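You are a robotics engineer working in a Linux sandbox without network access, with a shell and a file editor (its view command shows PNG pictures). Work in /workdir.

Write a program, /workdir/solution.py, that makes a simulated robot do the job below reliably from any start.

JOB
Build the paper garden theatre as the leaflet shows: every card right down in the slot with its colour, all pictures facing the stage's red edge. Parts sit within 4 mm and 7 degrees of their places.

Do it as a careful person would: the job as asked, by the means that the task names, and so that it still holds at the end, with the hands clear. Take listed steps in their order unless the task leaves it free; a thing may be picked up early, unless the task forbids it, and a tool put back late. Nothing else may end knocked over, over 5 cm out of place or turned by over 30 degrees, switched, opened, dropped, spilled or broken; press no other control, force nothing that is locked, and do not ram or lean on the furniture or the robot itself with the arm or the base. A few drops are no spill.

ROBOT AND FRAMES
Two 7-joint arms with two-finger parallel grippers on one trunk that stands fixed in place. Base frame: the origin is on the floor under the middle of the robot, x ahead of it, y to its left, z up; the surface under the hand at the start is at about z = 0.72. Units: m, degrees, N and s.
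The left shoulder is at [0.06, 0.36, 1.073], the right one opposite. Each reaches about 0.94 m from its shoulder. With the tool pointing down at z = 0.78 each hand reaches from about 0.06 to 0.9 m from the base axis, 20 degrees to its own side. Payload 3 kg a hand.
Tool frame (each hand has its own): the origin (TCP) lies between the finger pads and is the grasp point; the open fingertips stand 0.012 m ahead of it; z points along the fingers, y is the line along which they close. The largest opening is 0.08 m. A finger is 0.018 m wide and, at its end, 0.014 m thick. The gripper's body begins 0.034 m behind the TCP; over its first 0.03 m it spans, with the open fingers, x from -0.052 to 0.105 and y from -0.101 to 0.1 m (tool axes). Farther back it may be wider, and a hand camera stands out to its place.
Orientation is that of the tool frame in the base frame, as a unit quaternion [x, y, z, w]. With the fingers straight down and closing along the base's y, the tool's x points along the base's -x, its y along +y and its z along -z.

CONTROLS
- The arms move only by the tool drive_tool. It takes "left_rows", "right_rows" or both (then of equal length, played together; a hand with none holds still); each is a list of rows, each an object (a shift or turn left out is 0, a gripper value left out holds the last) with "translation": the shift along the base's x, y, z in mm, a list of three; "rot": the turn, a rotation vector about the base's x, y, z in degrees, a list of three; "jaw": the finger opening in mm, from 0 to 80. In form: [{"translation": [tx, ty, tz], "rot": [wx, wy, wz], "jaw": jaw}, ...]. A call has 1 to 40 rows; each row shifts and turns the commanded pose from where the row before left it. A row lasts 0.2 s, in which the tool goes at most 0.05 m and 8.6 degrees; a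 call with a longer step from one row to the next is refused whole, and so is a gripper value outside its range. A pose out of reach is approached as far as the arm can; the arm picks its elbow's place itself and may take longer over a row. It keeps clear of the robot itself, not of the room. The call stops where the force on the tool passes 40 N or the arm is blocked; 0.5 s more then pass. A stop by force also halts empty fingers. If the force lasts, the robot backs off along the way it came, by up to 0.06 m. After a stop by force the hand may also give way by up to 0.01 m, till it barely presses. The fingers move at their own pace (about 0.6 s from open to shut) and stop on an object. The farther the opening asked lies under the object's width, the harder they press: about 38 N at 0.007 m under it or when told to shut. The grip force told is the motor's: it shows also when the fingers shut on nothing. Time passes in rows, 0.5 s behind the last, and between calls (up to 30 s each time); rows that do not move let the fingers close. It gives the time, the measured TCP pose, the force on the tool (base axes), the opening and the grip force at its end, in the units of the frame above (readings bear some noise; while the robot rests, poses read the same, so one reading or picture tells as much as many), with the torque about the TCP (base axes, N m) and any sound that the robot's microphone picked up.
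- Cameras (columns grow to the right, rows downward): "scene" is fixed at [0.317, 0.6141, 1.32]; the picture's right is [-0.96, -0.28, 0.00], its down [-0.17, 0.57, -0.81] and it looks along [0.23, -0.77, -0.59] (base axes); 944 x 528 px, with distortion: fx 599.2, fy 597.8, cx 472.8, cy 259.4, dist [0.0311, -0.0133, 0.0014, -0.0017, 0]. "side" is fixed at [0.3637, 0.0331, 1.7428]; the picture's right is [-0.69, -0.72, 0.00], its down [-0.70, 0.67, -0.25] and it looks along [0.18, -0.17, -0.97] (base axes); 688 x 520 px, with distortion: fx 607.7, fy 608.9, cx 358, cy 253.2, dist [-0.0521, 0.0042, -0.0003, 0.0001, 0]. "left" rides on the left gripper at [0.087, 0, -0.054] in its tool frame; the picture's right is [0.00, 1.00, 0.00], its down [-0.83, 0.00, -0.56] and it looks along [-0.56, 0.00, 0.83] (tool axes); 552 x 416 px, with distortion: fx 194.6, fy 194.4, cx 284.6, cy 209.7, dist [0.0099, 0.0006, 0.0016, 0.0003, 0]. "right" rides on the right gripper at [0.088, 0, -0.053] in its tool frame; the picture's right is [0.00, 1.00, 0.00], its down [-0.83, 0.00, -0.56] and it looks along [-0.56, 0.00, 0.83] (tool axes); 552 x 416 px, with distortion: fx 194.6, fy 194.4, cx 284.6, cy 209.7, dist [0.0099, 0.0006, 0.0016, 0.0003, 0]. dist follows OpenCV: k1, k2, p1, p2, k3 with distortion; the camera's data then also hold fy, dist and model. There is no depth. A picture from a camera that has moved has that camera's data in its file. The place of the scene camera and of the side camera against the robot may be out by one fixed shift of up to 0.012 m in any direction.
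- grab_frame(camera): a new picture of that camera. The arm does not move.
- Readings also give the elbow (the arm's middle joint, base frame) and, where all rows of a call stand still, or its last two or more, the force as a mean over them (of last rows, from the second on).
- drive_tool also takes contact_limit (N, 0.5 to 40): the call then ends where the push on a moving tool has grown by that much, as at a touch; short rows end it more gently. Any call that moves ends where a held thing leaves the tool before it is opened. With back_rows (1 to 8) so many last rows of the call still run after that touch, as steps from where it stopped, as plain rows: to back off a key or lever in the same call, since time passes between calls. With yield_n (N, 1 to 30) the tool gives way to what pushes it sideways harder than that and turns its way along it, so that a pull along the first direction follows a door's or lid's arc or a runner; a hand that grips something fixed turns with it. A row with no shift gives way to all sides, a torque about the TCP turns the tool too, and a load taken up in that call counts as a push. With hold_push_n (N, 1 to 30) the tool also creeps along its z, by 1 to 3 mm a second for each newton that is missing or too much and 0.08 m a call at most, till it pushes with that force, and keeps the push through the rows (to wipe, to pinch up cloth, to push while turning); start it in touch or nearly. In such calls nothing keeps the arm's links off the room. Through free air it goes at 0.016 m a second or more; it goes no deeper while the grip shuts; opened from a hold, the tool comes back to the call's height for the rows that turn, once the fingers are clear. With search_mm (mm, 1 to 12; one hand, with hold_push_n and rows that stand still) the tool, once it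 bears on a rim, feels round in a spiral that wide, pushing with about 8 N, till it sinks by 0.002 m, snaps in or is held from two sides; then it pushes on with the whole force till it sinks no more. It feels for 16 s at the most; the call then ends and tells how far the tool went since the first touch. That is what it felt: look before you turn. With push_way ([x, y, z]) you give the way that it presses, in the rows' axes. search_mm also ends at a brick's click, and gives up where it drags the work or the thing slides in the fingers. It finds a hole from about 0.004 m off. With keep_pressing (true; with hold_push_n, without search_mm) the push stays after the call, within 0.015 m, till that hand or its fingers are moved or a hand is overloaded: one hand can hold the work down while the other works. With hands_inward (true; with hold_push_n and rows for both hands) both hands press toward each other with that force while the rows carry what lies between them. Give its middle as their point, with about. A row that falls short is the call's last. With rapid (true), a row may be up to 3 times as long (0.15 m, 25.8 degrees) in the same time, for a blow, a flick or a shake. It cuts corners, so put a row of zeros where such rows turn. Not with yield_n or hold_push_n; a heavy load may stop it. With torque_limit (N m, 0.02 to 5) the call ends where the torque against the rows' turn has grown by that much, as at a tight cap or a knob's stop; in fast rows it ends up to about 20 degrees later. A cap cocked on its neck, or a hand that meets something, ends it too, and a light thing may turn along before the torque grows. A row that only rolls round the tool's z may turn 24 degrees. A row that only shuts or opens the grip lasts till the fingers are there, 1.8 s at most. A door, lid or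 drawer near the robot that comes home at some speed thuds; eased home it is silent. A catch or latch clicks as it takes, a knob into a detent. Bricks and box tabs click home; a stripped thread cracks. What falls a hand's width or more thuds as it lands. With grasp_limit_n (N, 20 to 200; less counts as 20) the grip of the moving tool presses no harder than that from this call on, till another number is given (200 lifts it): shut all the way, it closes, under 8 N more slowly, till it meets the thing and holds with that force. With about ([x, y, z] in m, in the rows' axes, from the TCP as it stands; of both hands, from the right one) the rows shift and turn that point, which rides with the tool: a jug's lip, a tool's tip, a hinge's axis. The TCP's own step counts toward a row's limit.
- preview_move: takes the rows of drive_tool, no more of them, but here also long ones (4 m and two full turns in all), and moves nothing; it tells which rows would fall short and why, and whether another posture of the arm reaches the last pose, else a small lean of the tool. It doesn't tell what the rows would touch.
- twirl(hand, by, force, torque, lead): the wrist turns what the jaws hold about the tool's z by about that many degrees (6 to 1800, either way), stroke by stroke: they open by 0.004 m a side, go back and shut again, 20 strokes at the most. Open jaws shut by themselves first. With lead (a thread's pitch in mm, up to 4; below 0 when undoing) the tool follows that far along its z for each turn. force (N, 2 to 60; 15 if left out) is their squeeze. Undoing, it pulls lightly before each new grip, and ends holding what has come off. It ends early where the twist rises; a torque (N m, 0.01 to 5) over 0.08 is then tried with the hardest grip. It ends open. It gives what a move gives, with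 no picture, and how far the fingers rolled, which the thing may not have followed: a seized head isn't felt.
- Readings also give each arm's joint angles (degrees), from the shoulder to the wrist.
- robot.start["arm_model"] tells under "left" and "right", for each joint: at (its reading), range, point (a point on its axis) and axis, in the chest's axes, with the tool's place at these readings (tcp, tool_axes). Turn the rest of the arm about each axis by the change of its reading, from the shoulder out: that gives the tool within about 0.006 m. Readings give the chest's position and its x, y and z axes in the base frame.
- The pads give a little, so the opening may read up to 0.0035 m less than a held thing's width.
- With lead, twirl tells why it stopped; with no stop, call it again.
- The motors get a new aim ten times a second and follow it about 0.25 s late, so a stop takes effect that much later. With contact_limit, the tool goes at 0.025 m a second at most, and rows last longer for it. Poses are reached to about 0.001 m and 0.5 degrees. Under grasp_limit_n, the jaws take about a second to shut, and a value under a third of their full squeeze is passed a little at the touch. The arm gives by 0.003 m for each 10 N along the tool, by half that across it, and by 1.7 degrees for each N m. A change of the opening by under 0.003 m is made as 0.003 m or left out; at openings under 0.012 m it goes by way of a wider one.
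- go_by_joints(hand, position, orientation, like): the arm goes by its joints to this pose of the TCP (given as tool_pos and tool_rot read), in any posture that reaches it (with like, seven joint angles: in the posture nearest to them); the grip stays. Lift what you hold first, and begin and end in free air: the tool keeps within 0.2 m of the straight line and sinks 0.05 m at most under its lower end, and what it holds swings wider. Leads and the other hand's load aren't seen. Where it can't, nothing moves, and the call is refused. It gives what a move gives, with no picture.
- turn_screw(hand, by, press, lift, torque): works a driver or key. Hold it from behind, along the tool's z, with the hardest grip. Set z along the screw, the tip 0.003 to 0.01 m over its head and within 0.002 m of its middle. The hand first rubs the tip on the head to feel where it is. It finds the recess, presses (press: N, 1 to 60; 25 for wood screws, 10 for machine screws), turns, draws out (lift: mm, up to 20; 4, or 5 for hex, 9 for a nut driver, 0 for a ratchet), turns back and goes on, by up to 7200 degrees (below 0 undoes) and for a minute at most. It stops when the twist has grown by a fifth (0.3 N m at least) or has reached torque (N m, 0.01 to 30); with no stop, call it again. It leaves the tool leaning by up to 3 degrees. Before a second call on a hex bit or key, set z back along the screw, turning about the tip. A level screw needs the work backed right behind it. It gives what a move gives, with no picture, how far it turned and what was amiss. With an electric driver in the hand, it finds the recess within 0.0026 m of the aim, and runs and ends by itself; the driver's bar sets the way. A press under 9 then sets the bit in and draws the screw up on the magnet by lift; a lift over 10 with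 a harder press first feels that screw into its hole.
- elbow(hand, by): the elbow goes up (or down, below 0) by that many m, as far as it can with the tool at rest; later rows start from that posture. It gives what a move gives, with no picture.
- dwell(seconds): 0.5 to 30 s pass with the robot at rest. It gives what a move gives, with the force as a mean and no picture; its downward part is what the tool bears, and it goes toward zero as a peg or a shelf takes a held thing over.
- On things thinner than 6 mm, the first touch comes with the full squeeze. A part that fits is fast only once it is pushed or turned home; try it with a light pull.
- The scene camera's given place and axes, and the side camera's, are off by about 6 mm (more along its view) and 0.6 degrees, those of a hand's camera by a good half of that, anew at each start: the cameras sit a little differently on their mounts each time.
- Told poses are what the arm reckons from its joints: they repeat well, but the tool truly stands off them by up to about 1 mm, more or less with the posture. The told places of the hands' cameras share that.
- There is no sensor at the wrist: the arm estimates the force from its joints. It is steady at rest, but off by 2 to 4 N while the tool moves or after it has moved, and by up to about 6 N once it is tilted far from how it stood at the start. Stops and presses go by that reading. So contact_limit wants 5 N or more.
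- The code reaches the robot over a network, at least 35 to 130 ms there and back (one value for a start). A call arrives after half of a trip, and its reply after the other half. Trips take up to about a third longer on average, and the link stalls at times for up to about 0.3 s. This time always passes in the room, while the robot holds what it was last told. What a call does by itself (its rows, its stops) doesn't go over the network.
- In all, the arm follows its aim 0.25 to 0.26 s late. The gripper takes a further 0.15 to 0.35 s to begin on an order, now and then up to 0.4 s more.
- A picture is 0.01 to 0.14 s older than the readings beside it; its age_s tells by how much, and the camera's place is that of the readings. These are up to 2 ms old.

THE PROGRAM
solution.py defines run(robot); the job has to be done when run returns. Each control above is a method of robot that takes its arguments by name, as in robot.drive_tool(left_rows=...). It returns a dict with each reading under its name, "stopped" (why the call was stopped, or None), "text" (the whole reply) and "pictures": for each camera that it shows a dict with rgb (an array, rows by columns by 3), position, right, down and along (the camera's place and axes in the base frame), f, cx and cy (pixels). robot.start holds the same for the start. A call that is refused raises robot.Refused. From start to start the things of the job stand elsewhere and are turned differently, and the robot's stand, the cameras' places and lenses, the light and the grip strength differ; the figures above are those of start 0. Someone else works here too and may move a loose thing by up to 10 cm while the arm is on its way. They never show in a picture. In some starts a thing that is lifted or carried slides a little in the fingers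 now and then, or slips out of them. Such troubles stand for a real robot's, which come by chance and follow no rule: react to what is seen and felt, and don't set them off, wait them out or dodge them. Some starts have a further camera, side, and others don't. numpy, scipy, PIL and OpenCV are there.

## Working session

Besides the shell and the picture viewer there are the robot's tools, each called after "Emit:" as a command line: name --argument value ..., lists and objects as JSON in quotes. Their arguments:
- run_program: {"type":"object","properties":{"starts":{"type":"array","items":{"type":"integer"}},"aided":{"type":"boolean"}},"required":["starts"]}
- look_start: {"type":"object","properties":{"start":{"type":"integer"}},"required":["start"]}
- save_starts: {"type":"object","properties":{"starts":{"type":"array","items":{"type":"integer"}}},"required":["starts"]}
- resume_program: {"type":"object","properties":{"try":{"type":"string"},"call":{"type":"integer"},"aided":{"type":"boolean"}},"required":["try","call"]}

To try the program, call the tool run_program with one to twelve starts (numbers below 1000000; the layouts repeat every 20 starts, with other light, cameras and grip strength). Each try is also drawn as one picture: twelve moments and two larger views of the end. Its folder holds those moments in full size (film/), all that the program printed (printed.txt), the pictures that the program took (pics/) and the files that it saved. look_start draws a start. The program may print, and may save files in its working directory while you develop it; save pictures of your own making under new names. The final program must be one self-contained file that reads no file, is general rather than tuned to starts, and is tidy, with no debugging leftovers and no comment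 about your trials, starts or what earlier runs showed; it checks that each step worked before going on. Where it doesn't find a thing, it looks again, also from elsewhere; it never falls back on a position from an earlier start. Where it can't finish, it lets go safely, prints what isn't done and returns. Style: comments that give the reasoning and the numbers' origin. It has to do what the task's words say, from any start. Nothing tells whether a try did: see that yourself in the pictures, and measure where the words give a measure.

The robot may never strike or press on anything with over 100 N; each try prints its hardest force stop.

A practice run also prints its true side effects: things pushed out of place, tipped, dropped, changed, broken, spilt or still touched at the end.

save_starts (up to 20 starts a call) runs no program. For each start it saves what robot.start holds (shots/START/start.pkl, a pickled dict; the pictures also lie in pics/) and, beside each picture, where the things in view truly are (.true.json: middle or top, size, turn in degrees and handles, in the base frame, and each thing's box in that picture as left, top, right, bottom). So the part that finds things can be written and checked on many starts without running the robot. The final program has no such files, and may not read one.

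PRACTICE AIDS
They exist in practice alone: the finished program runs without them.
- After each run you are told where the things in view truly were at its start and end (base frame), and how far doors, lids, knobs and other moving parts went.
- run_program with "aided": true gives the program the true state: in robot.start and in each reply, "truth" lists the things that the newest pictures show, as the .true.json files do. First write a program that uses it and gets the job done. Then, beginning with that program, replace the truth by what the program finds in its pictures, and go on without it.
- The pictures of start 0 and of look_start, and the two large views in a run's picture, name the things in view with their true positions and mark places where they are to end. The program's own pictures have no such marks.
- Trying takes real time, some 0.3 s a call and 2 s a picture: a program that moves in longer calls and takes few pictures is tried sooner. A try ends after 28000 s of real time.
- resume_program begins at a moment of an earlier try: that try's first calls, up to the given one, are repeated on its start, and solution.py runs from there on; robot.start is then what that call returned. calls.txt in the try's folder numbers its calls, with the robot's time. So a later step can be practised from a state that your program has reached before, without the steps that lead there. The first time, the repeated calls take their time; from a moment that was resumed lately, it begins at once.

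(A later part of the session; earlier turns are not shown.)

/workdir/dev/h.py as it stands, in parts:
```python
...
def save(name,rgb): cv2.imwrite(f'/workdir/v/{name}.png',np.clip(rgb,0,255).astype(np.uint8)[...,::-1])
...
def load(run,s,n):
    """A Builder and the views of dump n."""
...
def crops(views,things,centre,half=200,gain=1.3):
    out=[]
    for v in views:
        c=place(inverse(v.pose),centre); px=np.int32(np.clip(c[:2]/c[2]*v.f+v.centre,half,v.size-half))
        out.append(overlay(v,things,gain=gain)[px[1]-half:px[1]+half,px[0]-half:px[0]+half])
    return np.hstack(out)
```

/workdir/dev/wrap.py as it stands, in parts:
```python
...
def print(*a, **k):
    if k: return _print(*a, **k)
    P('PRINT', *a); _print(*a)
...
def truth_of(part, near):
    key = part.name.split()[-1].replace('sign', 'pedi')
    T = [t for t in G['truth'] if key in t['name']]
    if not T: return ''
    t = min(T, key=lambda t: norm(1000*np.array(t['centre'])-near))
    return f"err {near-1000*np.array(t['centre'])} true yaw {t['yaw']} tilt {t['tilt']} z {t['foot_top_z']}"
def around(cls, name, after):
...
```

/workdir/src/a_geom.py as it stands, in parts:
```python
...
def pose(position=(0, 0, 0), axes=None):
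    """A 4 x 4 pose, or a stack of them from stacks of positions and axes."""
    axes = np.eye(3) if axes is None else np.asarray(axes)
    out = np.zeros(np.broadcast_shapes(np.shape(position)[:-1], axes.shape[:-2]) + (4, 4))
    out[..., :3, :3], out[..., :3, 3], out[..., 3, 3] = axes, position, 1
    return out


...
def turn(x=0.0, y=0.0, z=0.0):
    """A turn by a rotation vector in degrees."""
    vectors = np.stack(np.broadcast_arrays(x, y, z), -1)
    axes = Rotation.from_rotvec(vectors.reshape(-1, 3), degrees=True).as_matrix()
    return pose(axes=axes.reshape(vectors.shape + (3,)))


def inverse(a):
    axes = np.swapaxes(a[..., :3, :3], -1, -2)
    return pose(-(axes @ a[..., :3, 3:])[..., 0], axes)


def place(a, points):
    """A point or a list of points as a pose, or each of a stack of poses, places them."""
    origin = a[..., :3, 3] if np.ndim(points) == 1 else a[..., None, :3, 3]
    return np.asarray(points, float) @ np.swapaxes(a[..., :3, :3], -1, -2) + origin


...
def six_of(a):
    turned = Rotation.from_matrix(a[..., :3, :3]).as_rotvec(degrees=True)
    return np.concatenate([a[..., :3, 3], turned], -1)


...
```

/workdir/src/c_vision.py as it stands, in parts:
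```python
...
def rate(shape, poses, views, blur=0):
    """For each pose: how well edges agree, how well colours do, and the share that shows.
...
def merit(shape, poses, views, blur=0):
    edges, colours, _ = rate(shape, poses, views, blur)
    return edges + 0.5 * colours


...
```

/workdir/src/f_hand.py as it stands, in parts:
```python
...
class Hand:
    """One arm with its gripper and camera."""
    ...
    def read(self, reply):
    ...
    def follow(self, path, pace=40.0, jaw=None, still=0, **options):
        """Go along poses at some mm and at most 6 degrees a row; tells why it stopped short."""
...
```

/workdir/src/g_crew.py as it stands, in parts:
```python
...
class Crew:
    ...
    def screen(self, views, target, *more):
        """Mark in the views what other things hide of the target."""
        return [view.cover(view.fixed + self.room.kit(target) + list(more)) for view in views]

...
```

```bash
cd /workdir; grep -n "daisy\|STOP\|PRINT\|elbow" runs/019_start100/log.txt | sed -n 3,200p | grep -v "standing" | sed -E 's/true yaw/y/; s/ +/ /g' | cut -c1-215 | awk 'NR<=34 || /spot|PRINT|route|HOME|took/' | head -70; grep "sign" runs/019_start101/log.txt | tail -9 | cut -c1-200
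```

```text
9:[123 210s 335r] elbow left [ -49. 544. 1319.9] [ -48.9 438.9 1370. ] [-161.7, 36.1, 150.3, 149.0, -18.5, 64.5, 1.9]
58:[284 481s 752r] route daisy right(0,55) z[ 0. -1. 0.] w3 t0 T0 34 blockers [] 2cpu
59:[289 491s 758r] measure 35 daisy [ 0.1 -1.1 -0.9 -0. 1.1 0. ] e0.48 c0.37 v0.94 [0.68, 0.52] err [0.1 0. 0.2] y -90.0 tilt 0 z [0.726, 0.788]
60:[291 494s 760r] measure 36 daisy [-0. 0. 0. 0. 0. 0.] e0.49 c0.36 v0.94 [0.68, 0.53, 0.19] err [0.1 0. 0.3] y -90.0 tilt 0 z [0.726, 0.788]
62:[298 508s 783r] took daisy jaw 3.1 [ 0.3 0. -0.3 0. 0.1 0. ] [-42.5, 14.5, 31.4, 153.0, -28.0, 16.2, -74.5] err [ 0.2 -0.4 0.6] y -90.0 tilt 0 z [0.751, 0.813]
63:[300 511s 791r] STOP right stopped in row 7 (right hand): the held thing left the tool; the commanded pose is now the meas None [ 528.9 -243.8 855. ] [0.7, 2.1, -1.6] 0.0
64:[300 511s 791r] PRINT the daisy slipped out of the right hand; looking again
66:[313 531s 807r] elbow right [ 185.1 -568. 1292. ] [ 190.9 -411. 1367.9] [-50.9, 14.4, 57.6, 147.6, 87.6, 20.5, -139.8]
67:[320 540s 838r] spot 38 daisy [0.69, 0.69, 0.68, 0.68, 0.44] err [ 0.2 -0. 1.2] y -89.0 tilt 87 z [0.723, 0.755]
68:[325 570s 854r] measure 39 daisy [ 1.2 0.1 0.6 -1. 1. 2.6] e0.48 c0.28 v0.95 [0.61, 0.49, 0.49, 0.46, 0.46, 0.46, 0.58, 0.44] err [ 0.1 -0. 1.1] y -89.0 tilt 87 z [0.723, 0.755]
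69:[330 580s 863r] measure 40 daisy NONE e0.18 c0.34 v0.75 [0.07, 0.12, 0.12, 0.09, 0.06, 0.65, 0.18, 0.24] err [ 98.8 119. 18.1] y -89.0 tilt 87 z [0.723, 0.755]
70:[334 586s 869r] measure 41 daisy NONE e0.20 c0.36 v0.80 [0.08, 0.1, 0.09, 0.09, 0.05, 0.62, 0.22, 0.31] err [ 99.1 122. 19.9] y -89.0 tilt 87 z [0.723, 0.755]
71:[338 591s 875r] measure 42 daisy NONE e0.22 c0.15 v0.91 [0.35, 0.28, 0.29, 0.3, 0.31, 0.33, 0.01, 0.13] err [ 2.5 -3.1 3. ] y -89.0 tilt 87 z [0.723, 0.755]
72:[338 591s 888r] route daisy right(9,52) z[-0.9 -0.5 0. ] w3 t-0 > left(-3,19) z[ 1. -0. 0.] w3 t0 > right(0,55) z[ 0. -1. 0.] w3 t0 T0 43 blockers [] 12cpu
73:[344 614s 902r] measure 44 daisy [-2.7 0.3 -0.6 0.5 -0.3 -3.4] e0.60 c0.04 v0.96 [0.55, 0.67] err [0.3 0.2 0.2] y -89.0 tilt 87 z [0.723, 0.755]
74:[344 614s 914r] route daisy right(6,55) z[-0.9 -0.5 0. ] w3 t-0 > left(-3,19) z[ 1. -0. 0.] w3 t0 > right(0,55) z[ 0. -1. 0.] w3 t0 T0 45 blockers [] 12cpu
75:[347 629s 922r] measure 46 daisy [ 0. 0. 0.1 0.1 0. -0.1] e0.60 c0.03 v0.96 [0.54, 0.67, 0.38] err [0.2 0.2 0.3] y -89.0 tilt 87 z [0.723, 0.755]
77:[354 643s 938r] took daisy jaw 3.1 [ 0.6 0. 0.1 -0. 0.3 -0. ] [20.3, 26.9, 0.2, 131.7, -42.7, 38.9, -32.1] err [ 0.4 0.4 -0.6] y -98.0 tilt 87 z [0.749, 0.78]
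78:[360 656s 972r] elbow left [ 3. 554.9 1327.8] [ -23. 455.9 1373.9] [-147.8, 35.1, 153.5, 153.8, 3.4, 55.4, -21.4]
79:[362 659s 982r] elbow left [ 87.9 495.1 1369. ] [ 48.2 421.9 1393.1] [-130.4, 23.3, 157.8, 152.4, 39.0, 37.8, -61.0]
80:[367 667s 1005r] measure 47 daisy [ 0.3 -0. -0.3 0.5 0.5 0.6] e0.62 c0.43 v0.78 [0.82, 0.76] err [ 0.5 0.1 -0.1] y -90.0 tilt 35 z [0.917, 0.984]
81:[370 673s 1021r] measure 48 daisy [-0. -0.1 0.2 0.1 -0.1 0.1] e0.61 c0.42 v0.78 [0.8, 0.76, 0.21] err [0.3 0.2 0. ] y -90.0 tilt 35 z [0.917, 0.984]
82:[380 695s 1081r] took daisy jaw 3.1 [-0.6 0. -0. 0. 0.1 0. ] [-102.0, -18.1, 137.6, 128.7, 100.5, 50.3, -131.1] err [0.9 0.3 0. ] y -90.0 tilt 35 z [0.916, 0.983]
83:[387 706s 1119r] measure 49 daisy [ 0.9 -0.2 -0.5 0.6 -0.1 0.6] e0.45 c0.55 v0.81 [0.62, 0.68] err [ 0.6 -0.4 0.2] y -90.0 tilt 65 z [0.884, 0.936]
84:[389 708s 1128r] measure 50 daisy [ 0.2 -0.2 1. -0.5 1. 0.2] e0.43 c0.52 v0.82 [0.57, 0.67, 0.24] err [ 0.3 -0.5 0.2] y -90.0 tilt 65 z [0.884, 0.936]
85:[399 729s 1185r] elbow left [ -51. 529. 1329.1] [ -51.2 456.1 1364.9] [-157.2, 37.8, 146.4, 148.7, -21.5, 65.8, 4.2]
86:[399 729s 1185r] took daisy jaw 3.1 [-0.2 0. -0.8 0. 0. 0. ] [31.7, 10.2, -14.7, 140.7, 92.8, 62.0, -147.4] err [ 0.4 -0.6 0.3] y -89.0 tilt 65 z [0.884, 0.936]
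87:[401 734s 1203r] STOP right stopped in row 8 (right hand): the held thing left the tool; the commanded pose is now the meas None [595.7 -85.1 825.2] [-0.7, 0.3, -0.9] 0.0
88:[401 734s 1203r] PRINT the daisy slipped out of the right hand; looking again
90:[415 756s 1221r] elbow right [ 70.9 -107.9 1280. ] [ 128.8 -163.1 1324.2] [90.1, 30.2, -57.7, 131.1, -73.5, 1.1, 116.8]
91:[418 760s 1224r] elbow right [ 128. -99.9 1258.1] [ 142.1 -134.1 1294.1] [85.2, 36.8, -49.2, 141.5, 7.2, -16.2, 41.9]
92:[422 765s 1248r] spot 52 daisy [0.43, 0.43, 0.43, 0.43, 0.43] err [-14.2 124.5 115.8] y -89.0 tilt 0 z [0.73, 0.792]
93:[426 791s 1263r] measure 53 daisy NONE e0.09 c0.19 v0.49 [0.0, 0.0, 0.0, 0.25, 0.73, 0.0, -0.01, 0.06] err [-14.2 124.5 115.8] y -89.0 tilt 0 z [0.73, 0.792]
94:[430 796s 1269r] measure 54 daisy NONE e0.07 c0.16 v0.52 [0.0, 0.0, 0.0, 0.27, 0.66, 0.0, -0.08, 0.07] err [-12.8 125.7 118.7] y -89.0 tilt 0 z [0.73, 0.792]
97:[451 825s 1311r] spot 57 daisy [0.39, 0.45, 0.44, 0.43, 0.43] err [ 0.3 -1. 0.9] y -89.0 tilt 0 z [0.73, 0.792]
103:[483 895s 1381r] spot 63 daisy [0.68, 0.68, 0.67, 0.66, 0.66] err [-137.3 84. 100.6] y -89.0 tilt 0 z [0.73, 0.792]
110:[524 972s 1455r] spot 68 daisy [0.56, 0.54, 0.51, 0.5, 0.5] err [-77.2 186.2 86.2] y -89.0 tilt 0 z [0.73, 0.792]
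120:[566 1046s 1530r] spot 73 daisy [0.5, 0.49, 0.49, 0.49, 0.48] err [-132.4 243.9 101.4] y -89.0 tilt 0 z [0.73, 0.792]
126:[597 1104s 1595r] spot 78 daisy [0.27, 0.26, 0.26, 0.26, 0.4] err [ 15.3 -108.4 -22.8] y -89.0 tilt 0 z [0.73, 0.792]
128:[611 1143s 1639r] spot 79 daisy [0.53, 0.53, 0.53, 0.53, 0.53] err [-187.9 -108.5 -1.4] y -89.0 tilt 0 z [0.73, 0.792]
135:[652 1224s 1715r] spot 84 daisy [0.56, 0.55, 0.55, 0.54, 0.53] err [-70.9 268.2 75.6] y -89.0 tilt 0 z [0.73, 0.792]
140:[686 1282s 1780r] spot 89 daisy [0.69, 0.64, 0.64, 0.64, 0.64] err [-210.8 391.9 -25.5] y -89.0 tilt 0 z [0.73, 0.792]
155:[743 1389s 1864r] spot 95 daisy [0.24, 0.38, 0.38, 0.37, 0.21] err [ 89.2 -326.9 -12.1] y -89.0 tilt 0 z [0.73, 0.792]
156:[759 1430s 1903r] spot 96 daisy [0.67, 0.66, 0.65, 0.65, 0.64] err [-220.6 -447.2 -27.2] y -89.0 tilt 0 z [0.73, 0.792]
161:[776 1469s 1928r] PRINT the daisy is not to be found; looking again
163:[793 1495s 1966r] spot 102 daisy [0.47, 0.47, 0.47, 0.44, 0.44] err [ 5.4 140.1 100.2] y -89.0 tilt 0 z [0.73, 0.792]
168:[822 1551s 2023r] spot 107 daisy [0.41, 0.41, 0.41, 0.41, 0.4] err [ 0.1 -0.1 -0.5] y -89.0 tilt 0 z [0.73, 0.792]
172:[835 1586s 2044r] route daisy right(0,58) z[ 0.2 -1. 0. ] w3 t0 T0 111 blockers [] 1cpu
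174:[842 1599s 2052r] HOME daisy None
296:[1233 2250s 2818r] PRINT The theatre is built.
[780 1256s 1760r]   measure 102 sign [-1.6  0.   2.2  0.   0.1 -0. ] e0.59 c0.47 v0.57 [0.62, 0.87] 
[780 1256s 1760r] route sign right(0,31) z[ 0. -1.  0.] w3 t-0 T0 103 blockers [] 0cpu
[782 1259s 1763r]   measure 104 sign [-0.  -0.1 -0.1  0.  -0.   0. ] e0.60 c0.47 v0.57 [0.62, 0.87, 0.24] 
[789 1273s 1775r]   took sign jaw 3.1 [ 0.3  0.   0.2  0.  -0.2  0. ] [7.0, 65.4, -5.6, 58.0, 6.4, 56.9, -88.9] 
[803 1293s 1805r]   measure 106 sign [ -0.   -1.7   0.2   0.  180.   -0. ] e0.70 c0.33 v0.93 [0.74, 0.88] 
[803 1293s 1805r] PRINT the sign is 1.8 mm and 180.0 degrees off; looking again
[809 1303s 1813r] route sign right(0,28) z[ 0.3 -0.9  0. ] w3 t-0 T0 108 blockers [] 0cpu
[818 1320s 1822r]   measure 109 sign [ -1.9   0.4   0.6  -0.  180.   -0. ] e0.73 c0.52 v0.95 [0.87, 1.03] 
[818 1320s 1822r] HOME sign None
```

```bash
cd /workdir; cat > /tmp/t.py <<'EOF'
exec(open('dev/h.py').read())
ims=[]
for n in (106,109):
    B,views,part,D=load(19,101,n); views=B.screen(views,part); w=D['out']; part.pose=w
    for q in (w,w@turn(y=180)): print(n,(inverse(B.room.stage.pose)@q)[:3,2],[[round(float(x[0]),2) for x in rate(part.shape,q[None],[v],1)] for v in views],merit(part.shape,q[None],views,1))
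    ims.append(crops(views,[],place(w,part.shape.middle),half=220))
save('a',np.hstack(ims))
EOF
python3 /tmp/t.py
```

```text
106 [ 1. -0. -0.] [[0.64, 0.33, 0.87], [0.8, 0.3, 0.96]] [0.94]
106 [-1.  0.  0.] [[0.67, 0.39, 0.93], [0.68, 0.37, 0.98]] [0.91]
109 [-1.  0. -0.] [[0.72, 0.4, 0.98], [0.72, 0.64, 0.92]] [1.01]
109 [ 1. -0.  0.] [[0.72, 0.37, 0.94], [0.67, 0.53, 0.93]] [0.96]
```

View /workdir/v/a.png

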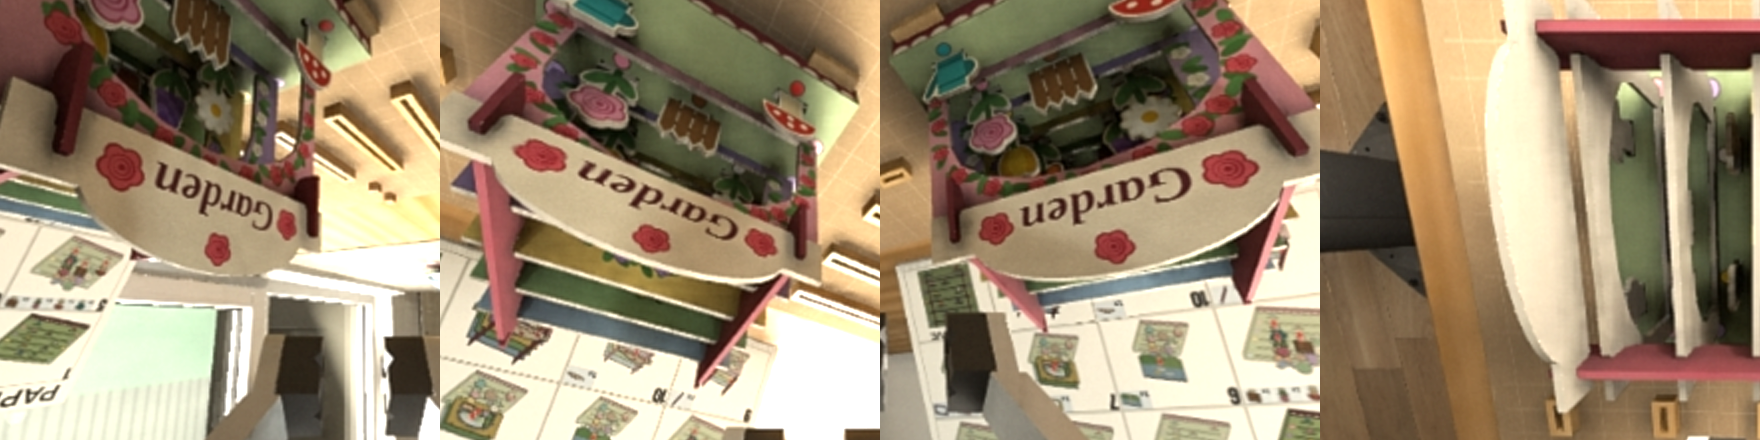

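```bash
cd /workdir; cat > solution.py <<'EOF'
import numpy as np
def run(robot):
    def show(t,r): print(t,r['clock'],r['stopped'],r['right_tool_pos'],r['right_joint angles'],r['right_grip_width'],r['right_elbow'])
    show('start',robot.start)
    p=robot.start['right_tool_pos']; q=robot.start['right_tool_rot']
    for name,pos,rot in (('same',p,q),('up',[p[0],p[1],p[2]+0.15],q),('rest',[0.42,-0.45,1.07],[0,1,0,0])):
        try:
            if name=='same': continue
            r=robot.go_by_joints(hand='right',position=pos,orientation=rot,like=[0,-25,0,145,0,60,0]); show(name,r); print(r['text'][:150].replace('\n',' '))
        except robot.Refused as e: print(name,'refused',e)
EOF
```

```text
(no output)
```

Emit:
resume_program --try "019_start107" --call 227

```text
start 107: the program ran to its end; ended at 412 s after 2 calls; force stops 0; side effects: pt lupin is still touched; picture: runs/020_start107/film.png
truly, at the start (base frame, m): card rose middle [0.415, -0.26, 0.756], turned -90.0 degrees; card tulip middle [0.415, -0.328, 0.757], turned -90.0 degrees; card daisy middle [0.415, -0.396, 0.757], turned -90.0 degrees; card lupin middle [0.415, -0.464, 0.758], turned -90.0 degrees; card toadstool middle [0.49, -0.26, 0.75], turned -90.0 degrees; card bird middle [0.49, -0.328, 0.753], turned -90.0 degrees; card butterfly middle [0.49, -0.396, 0.756], turned -90.0 degrees; card watering can middle [0.49, -0.464, 0.747], turned -90.0 degrees; card clipped tree middle [0.565, -0.26, 0.758], turned -90.0 degrees; card gate middle [0.565, -0.328, 0.749], turned -90.0 degrees; card backdrop middle [0.642, 0.08, 0.782], turned -90.0 degrees; card arch middle [0.468, 0.08, 0.782], turned -90.0 degrees; card arch middle [0.584, 0.08, 0.782],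 turned -90.0 degrees; card arch middle [0.41, 0.08, 0.782], turned -90.0 degrees; card arch middle [0.526, 0.08, 0.782], turned -90.0 degrees; card comb middle [0.53, 0.195, 0.742], turned 0.0 degrees
truly, at the end (base frame, m): card rose middle [0.415, -0.26, 0.756], turned -90.0 degrees; card tulip middle [0.415, -0.328, 0.757], turned -90.0 degrees; card daisy middle [0.415, -0.396, 0.757], turned -90.0 degrees; card lupin middle [0.413, -0.463, 0.835], turned -90.0 degrees; card toadstool middle [0.49, -0.26, 0.75], turned -90.0 degrees; card bird middle [0.605, -0.138, 0.757], turned -90.0 degrees; card butterfly middle [0.575, -0.147, 0.76], turned -90.0 degrees; card watering can middle [0.49, -0.464, 0.747], turned -90.0 degrees; card clipped tree middle [0.605, -0.105, 0.762], turned -90.0 degrees; card gate middle [0.565, -0.328, 0.749], turned -90.0 degrees; card backdrop middle [0.642, 0.08, 0.782], turned -90.0 degrees; card arch middle [0.468, 0.08, 0.782], turned -90.0 degrees; card arch middle [0.584, 0.08, 0.782], turned -90.0 degrees; card arch middle [0.41, 0.08, 0.782], turned -90.0 degrees; card arch middle [0.526, 0.08, 0.782], turned -90.0 degrees; card comb middle [0.53, 0.195, 0.742], turned 0.0 degrees
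start 412.1 None [0.4128, -0.4631, 0.8621] [5.6, 19.6, -26.4, 129.7, -164.1, -33.1, 57.4] 0.0022 [0.239, -0.3789, 1.3461]
up refused it found no way there; nothing moved
rest refused it found no way there; nothing moved
```

```bash
cd /workdir; cat src/a_geom.py > solution.py; cat >> solution.py <<'EOF'
def run(robot):
    def show(t,r): print(t,r['clock'],r['stopped'],r['right_tool_pos'],r['right_joint angles'],r['right_grip_width'])
    m=robot.start['arm_model']['right']
    def fk(q):
        out=pose(1000*np.array(robot.start['chest position']),np.array(robot.start['chest axes']).T)
        for point,axis,change in zip(1000*np.array(m['point']),m['axis'],(q-m['at']).T):
            out=out@pose(point)@turn(*np.outer(change,axis).T)@pose(-point)
        return out@pose(1000*np.array(m['tcp']),np.array(m['tool_axes']).T)
    show('start',robot.start); q=np.array(robot.start['right_joint angles']); print(six_of(fk(q[None])).round(1),Rotation.from_quat(robot.start['right_tool_rot']).as_rotvec(degrees=True))
    goal=np.array([0,-25,0,145,0,60,0.])
    mid=np.r_[goal[:4],q[4:]]
    for a,b in ((q,mid),(mid,goal)):
        for w in np.linspace(a,b,2+int(np.abs(a-b).max()/45))[1:]:
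            T=fk(w[None])[0]
            try: show(str(w.round())+str(T[:3,3].round()),robot.go_by_joints(hand='right',position=(T[:3,3]/1000).tolist(),orientation=Rotation.from_matrix(T[:3,:3]).as_quat().tolist(),like=w.tolist()))
            except robot.Refused as e: print(w,'refused',e)
EOF
```

```text
(no output)
```

Emit:
resume_program --try "019_start107" --call 227

```text
start 107: the program ran to its end; ended at 415 s after 5 calls; force stops 0; side effects: pt lupin is still touched; picture: runs/021_start107/film.png
truly, at the start (base frame, m): card rose middle [0.415, -0.26, 0.756], turned -90.0 degrees; card tulip middle [0.415, -0.328, 0.757], turned -90.0 degrees; card daisy middle [0.415, -0.396, 0.757], turned -90.0 degrees; card lupin middle [0.415, -0.464, 0.758], turned -90.0 degrees; card toadstool middle [0.49, -0.26, 0.75], turned -90.0 degrees; card bird middle [0.49, -0.328, 0.753], turned -90.0 degrees; card butterfly middle [0.49, -0.396, 0.756], turned -90.0 degrees; card watering can middle [0.49, -0.464, 0.747], turned -90.0 degrees; card clipped tree middle [0.565, -0.26, 0.758], turned -90.0 degrees; card gate middle [0.565, -0.328, 0.749], turned -90.0 degrees; card backdrop middle [0.642, 0.08, 0.782], turned -90.0 degrees; card arch middle [0.468, 0.08, 0.782], turned -90.0 degrees; card arch middle [0.584, 0.08, 0.782], turned -90.0 degrees; card arch middle [0.41, 0.08, 0.782], turned -90.0 degrees; card arch middle [0.526, 0.08, 0.782], turned -90.0 degrees; card comb middle [0.53, 0.195, 0.742], turned 0.0 degrees
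truly, at the end (base frame, m): card rose middle [0.415, -0.26, 0.756], turned -90.0 degrees; card tulip middle [0.415, -0.328, 0.757], turned -90.0 degrees; card daisy middle [0.415, -0.396, 0.757], turned -90.0 degrees; card lupin middle [0.528, -0.254, 1.106], turned -89.0 degrees; card toadstool middle [0.49, -0.26, 0.75], turned -90.0 degrees; card bird middle [0.605, -0.138, 0.757], turned -90.0 degrees; card butterfly middle [0.575, -0.147, 0.76], turned -90.0 degrees; card watering can middle [0.49, -0.464, 0.747], turned -90.0 degrees; card clipped tree middle [0.605, -0.105, 0.762], turned -90.0 degrees; card gate middle [0.565, -0.328, 0.749], turned -90.0 degrees; card backdrop middle [0.642, 0.08, 0.782], turned -90.0 degrees; card arch middle [0.468, 0.08, 0.782], turned -90.0 degrees; card arch middle [0.584, 0.08, 0.782], turned -90.0 degrees; card arch middle [0.41, 0.08, 0.782], turned -90.0 degrees; card arch middle [0.526, 0.08, 0.782], turned -90.0 degrees; card comb middle [0.53, 0.195, 0.742], turned 0.0 degrees
start 412.1 None [0.4128, -0.4631, 0.8621] [5.6, 19.6, -26.4, 129.7, -164.1, -33.1, 57.4] 0.0022
[[ 4.134e+02 -4.637e+02  8.622e+02 -1.269e+02  1.273e+02 -7.000e-01]] [-126.85527606  127.21463945   -0.71872678]
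[   0.   -25.     0.   145.  -164.1  -33.1   57.4] refused it found no way there; nothing moved
[   0.  -25.    0.  145. -123.  -10.   43.][ 506. -258. 1122.] 414.7 None [0.5059, -0.2576, 1.1217] [0.2, -24.4, 0.8, 143.2, -129.9, -10.1, 50.6] 0.0022
[  0.   -25.     0.   145.   -82.05  13.45  28.7 ] refused it found no way there; nothing moved
[  0.    -25.      0.    145.    -41.025  36.725  14.35 ] refused it found no way there; nothing moved
[  0. -25.   0. 145.   0.  60.   0.] refused it found no way there; nothing moved
```

```bash
cd /workdir; cat src/[a-f]_*.py > solution.py; cat >> solution.py <<'EOF'
def run(robot):
    start=dict(robot.start)
    class R:
        def __getattr__(s,n):
            def f(**k):
                R.last=getattr(robot,n)(**k); return R.last
            return f
    r=R(); r.Refused=robot.Refused
    start['pictures']={h:robot.grab_frame(camera=h)['pictures'][h] for h in ('left','right')}; r.start=start
    H,O=Hand(r,'right'),Hand(r,'left'); H.other=O; O.other=H
    m=robot.start['arm_model']['right']
    def fk(q):
        out=pose(1000*np.array(robot.start['chest position']),np.array(robot.start['chest axes']).T)
        for point,axis,change in zip(1000*np.array(m['point']),m['axis'],(q-m['at']).T):
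            out=out@pose(point)@turn(*np.outer(change,axis).T)@pose(-point)
        return out@pose(1000*np.array(m['tcp']),np.array(m['tool_axes']).T)
    q=np.array(robot.start['right_joint angles'])
    for mask,goal in (([1,1,1,1,0,1,0],[0,-25,0,145,0,50,0]),([1]*7,[0,-25,0,145,0,60,0]),([1]*7,[0,-25,0,145,0,60,0])):
        goal=np.where(mask,goal,q)
        qs=np.linspace(q,goal,3+int(np.abs(goal-q).max()/3)); path=fk(qs)
        for piece in np.array_split(np.arange(len(path)),1+len(path)//15):
            p=path[max(piece[0]-1,0):piece[-1]+1]
            s=H.follow(p,pace=15); print(s and s[:60],qs[piece[-1]].round(),R.last['right_joint angles'],H.tool[:3,3].round(),p[-1][:3,3].round())
        q=np.array(R.last['right_joint angles'])
EOF
```

```text
(no output)
```

Emit:
resume_program --try "019_start107" --call 227

```text
start 107: the program ran to its end; ended at 431 s after 10 calls; force stops 0; side effects: pt lupin is still touched; picture: runs/022_start107/film.png
truly, at the start (base frame, m): card rose middle [0.415, -0.26, 0.756], turned -90.0 degrees; card tulip middle [0.415, -0.328, 0.757], turned -90.0 degrees; card daisy middle [0.415, -0.396, 0.757], turned -90.0 degrees; card lupin middle [0.415, -0.464, 0.758], turned -90.0 degrees; card toadstool middle [0.49, -0.26, 0.75], turned -90.0 degrees; card bird middle [0.49, -0.328, 0.753], turned -90.0 degrees; card butterfly middle [0.49, -0.396, 0.756], turned -90.0 degrees; card watering can middle [0.49, -0.464, 0.747], turned -90.0 degrees; card clipped tree middle [0.565, -0.26, 0.758], turned -90.0 degrees; card gate middle [0.565, -0.328, 0.749], turned -90.0 degrees; card backdrop middle [0.642, 0.08, 0.782], turned -90.0 degrees; card arch middle [0.468, 0.08, 0.782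], turned -90.0 degrees; card arch middle [0.584, 0.08, 0.782], turned -90.0 degrees; card arch middle [0.41, 0.08, 0.782], turned -90.0 degrees; card arch middle [0.526, 0.08, 0.782], turned -90.0 degrees; card comb middle [0.53, 0.195, 0.742], turned 0.0 degrees
truly, at the end (base frame, m): card rose middle [0.415, -0.26, 0.756], turned -90.0 degrees; card tulip middle [0.415, -0.328, 0.757], turned -90.0 degrees; card daisy middle [0.415, -0.396, 0.757], turned -90.0 degrees; card lupin middle [0.462, -0.36, 1.041], turned -180.0 degrees; card toadstool middle [0.49, -0.26, 0.75], turned -90.0 degrees; card bird middle [0.605, -0.138, 0.757], turned -90.0 degrees; card butterfly middle [0.575, -0.147, 0.76], turned -90.0 degrees; card watering can middle [0.49, -0.464, 0.747], turned -90.0 degrees; card clipped tree middle [0.605, -0.105, 0.762], turned -90.0 degrees; card gate middle [0.565, -0.328, 0.749], turned -90.0 degrees; card backdrop middle [0.642, 0.08, 0.782], turned -90.0 degrees; card arch middle [0.468, 0.08, 0.782], turned -90.0 degrees; card arch middle [0.584, 0.08, 0.782], turned -90.0 degrees; card arch middle [0.41, 0.08, 0.782], turned -90.0 degrees; card arch middle [0.526, 0.08, 0.782], turned -90.0 degrees; card comb middle [0.53, 0.195, 0.742], turned 0.0 degrees
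None [   4.    6.  -18.  134. -164.   -7.   57.] [-5.2, 4.6, -13.5, 137.6, -143.4, -6.1, 32.7] [ 516. -448.  919.] [ 517. -449.  919.]
None [   2.  -10.   -9.  140. -164.   21.   57.] [11.5, -10.1, -18.7, 140.1, -162.7, 22.5, 54.5] [ 600. -424. 1063.] [ 600. -425. 1063.]
None [   0.  -25.    0.  145. -164.   50.   57.] [-22.3, -26.6, 21.0, 144.4, -163.6, 47.7, 66.5] [ 598. -388. 1258.] [ 598. -388. 1258.]
None [ -17.  -26.   16.  145. -123.   51.   50.] [-23.7, -27.1, 21.8, 144.3, -122.8, 48.4, 52.5] [ 573. -451. 1239.] [ 573. -451. 1240.]
None [-11. -26.  10. 145. -82.  54.  33.] [-20.8, -27.2, 18.5, 145.1, -79.7, 49.6, 33.0] [ 531. -479. 1178.] [ 532. -480. 1178.]
None [ -6. -25.   5. 145. -41.  57.  17.] [-11.2, -25.9, 10.4, 145.4, -38.7, 55.2, 15.0] [ 489. -446. 1104.] [ 489. -447. 1105.]
None [  0. -25.   0. 145.   0.  60.   0.] [0.7, -25.2, -0.4, 145.4, -0.6, 59.3, 0.7] [ 464. -359. 1066.] [ 463. -360. 1067.]
None [  0. -25.   0. 145.   0.  60.   0.] [0.7, -25.0, -0.7, 144.8, -0.4, 60.4, 0.4] [ 463. -360. 1067.] [ 463. -360. 1067.]
```

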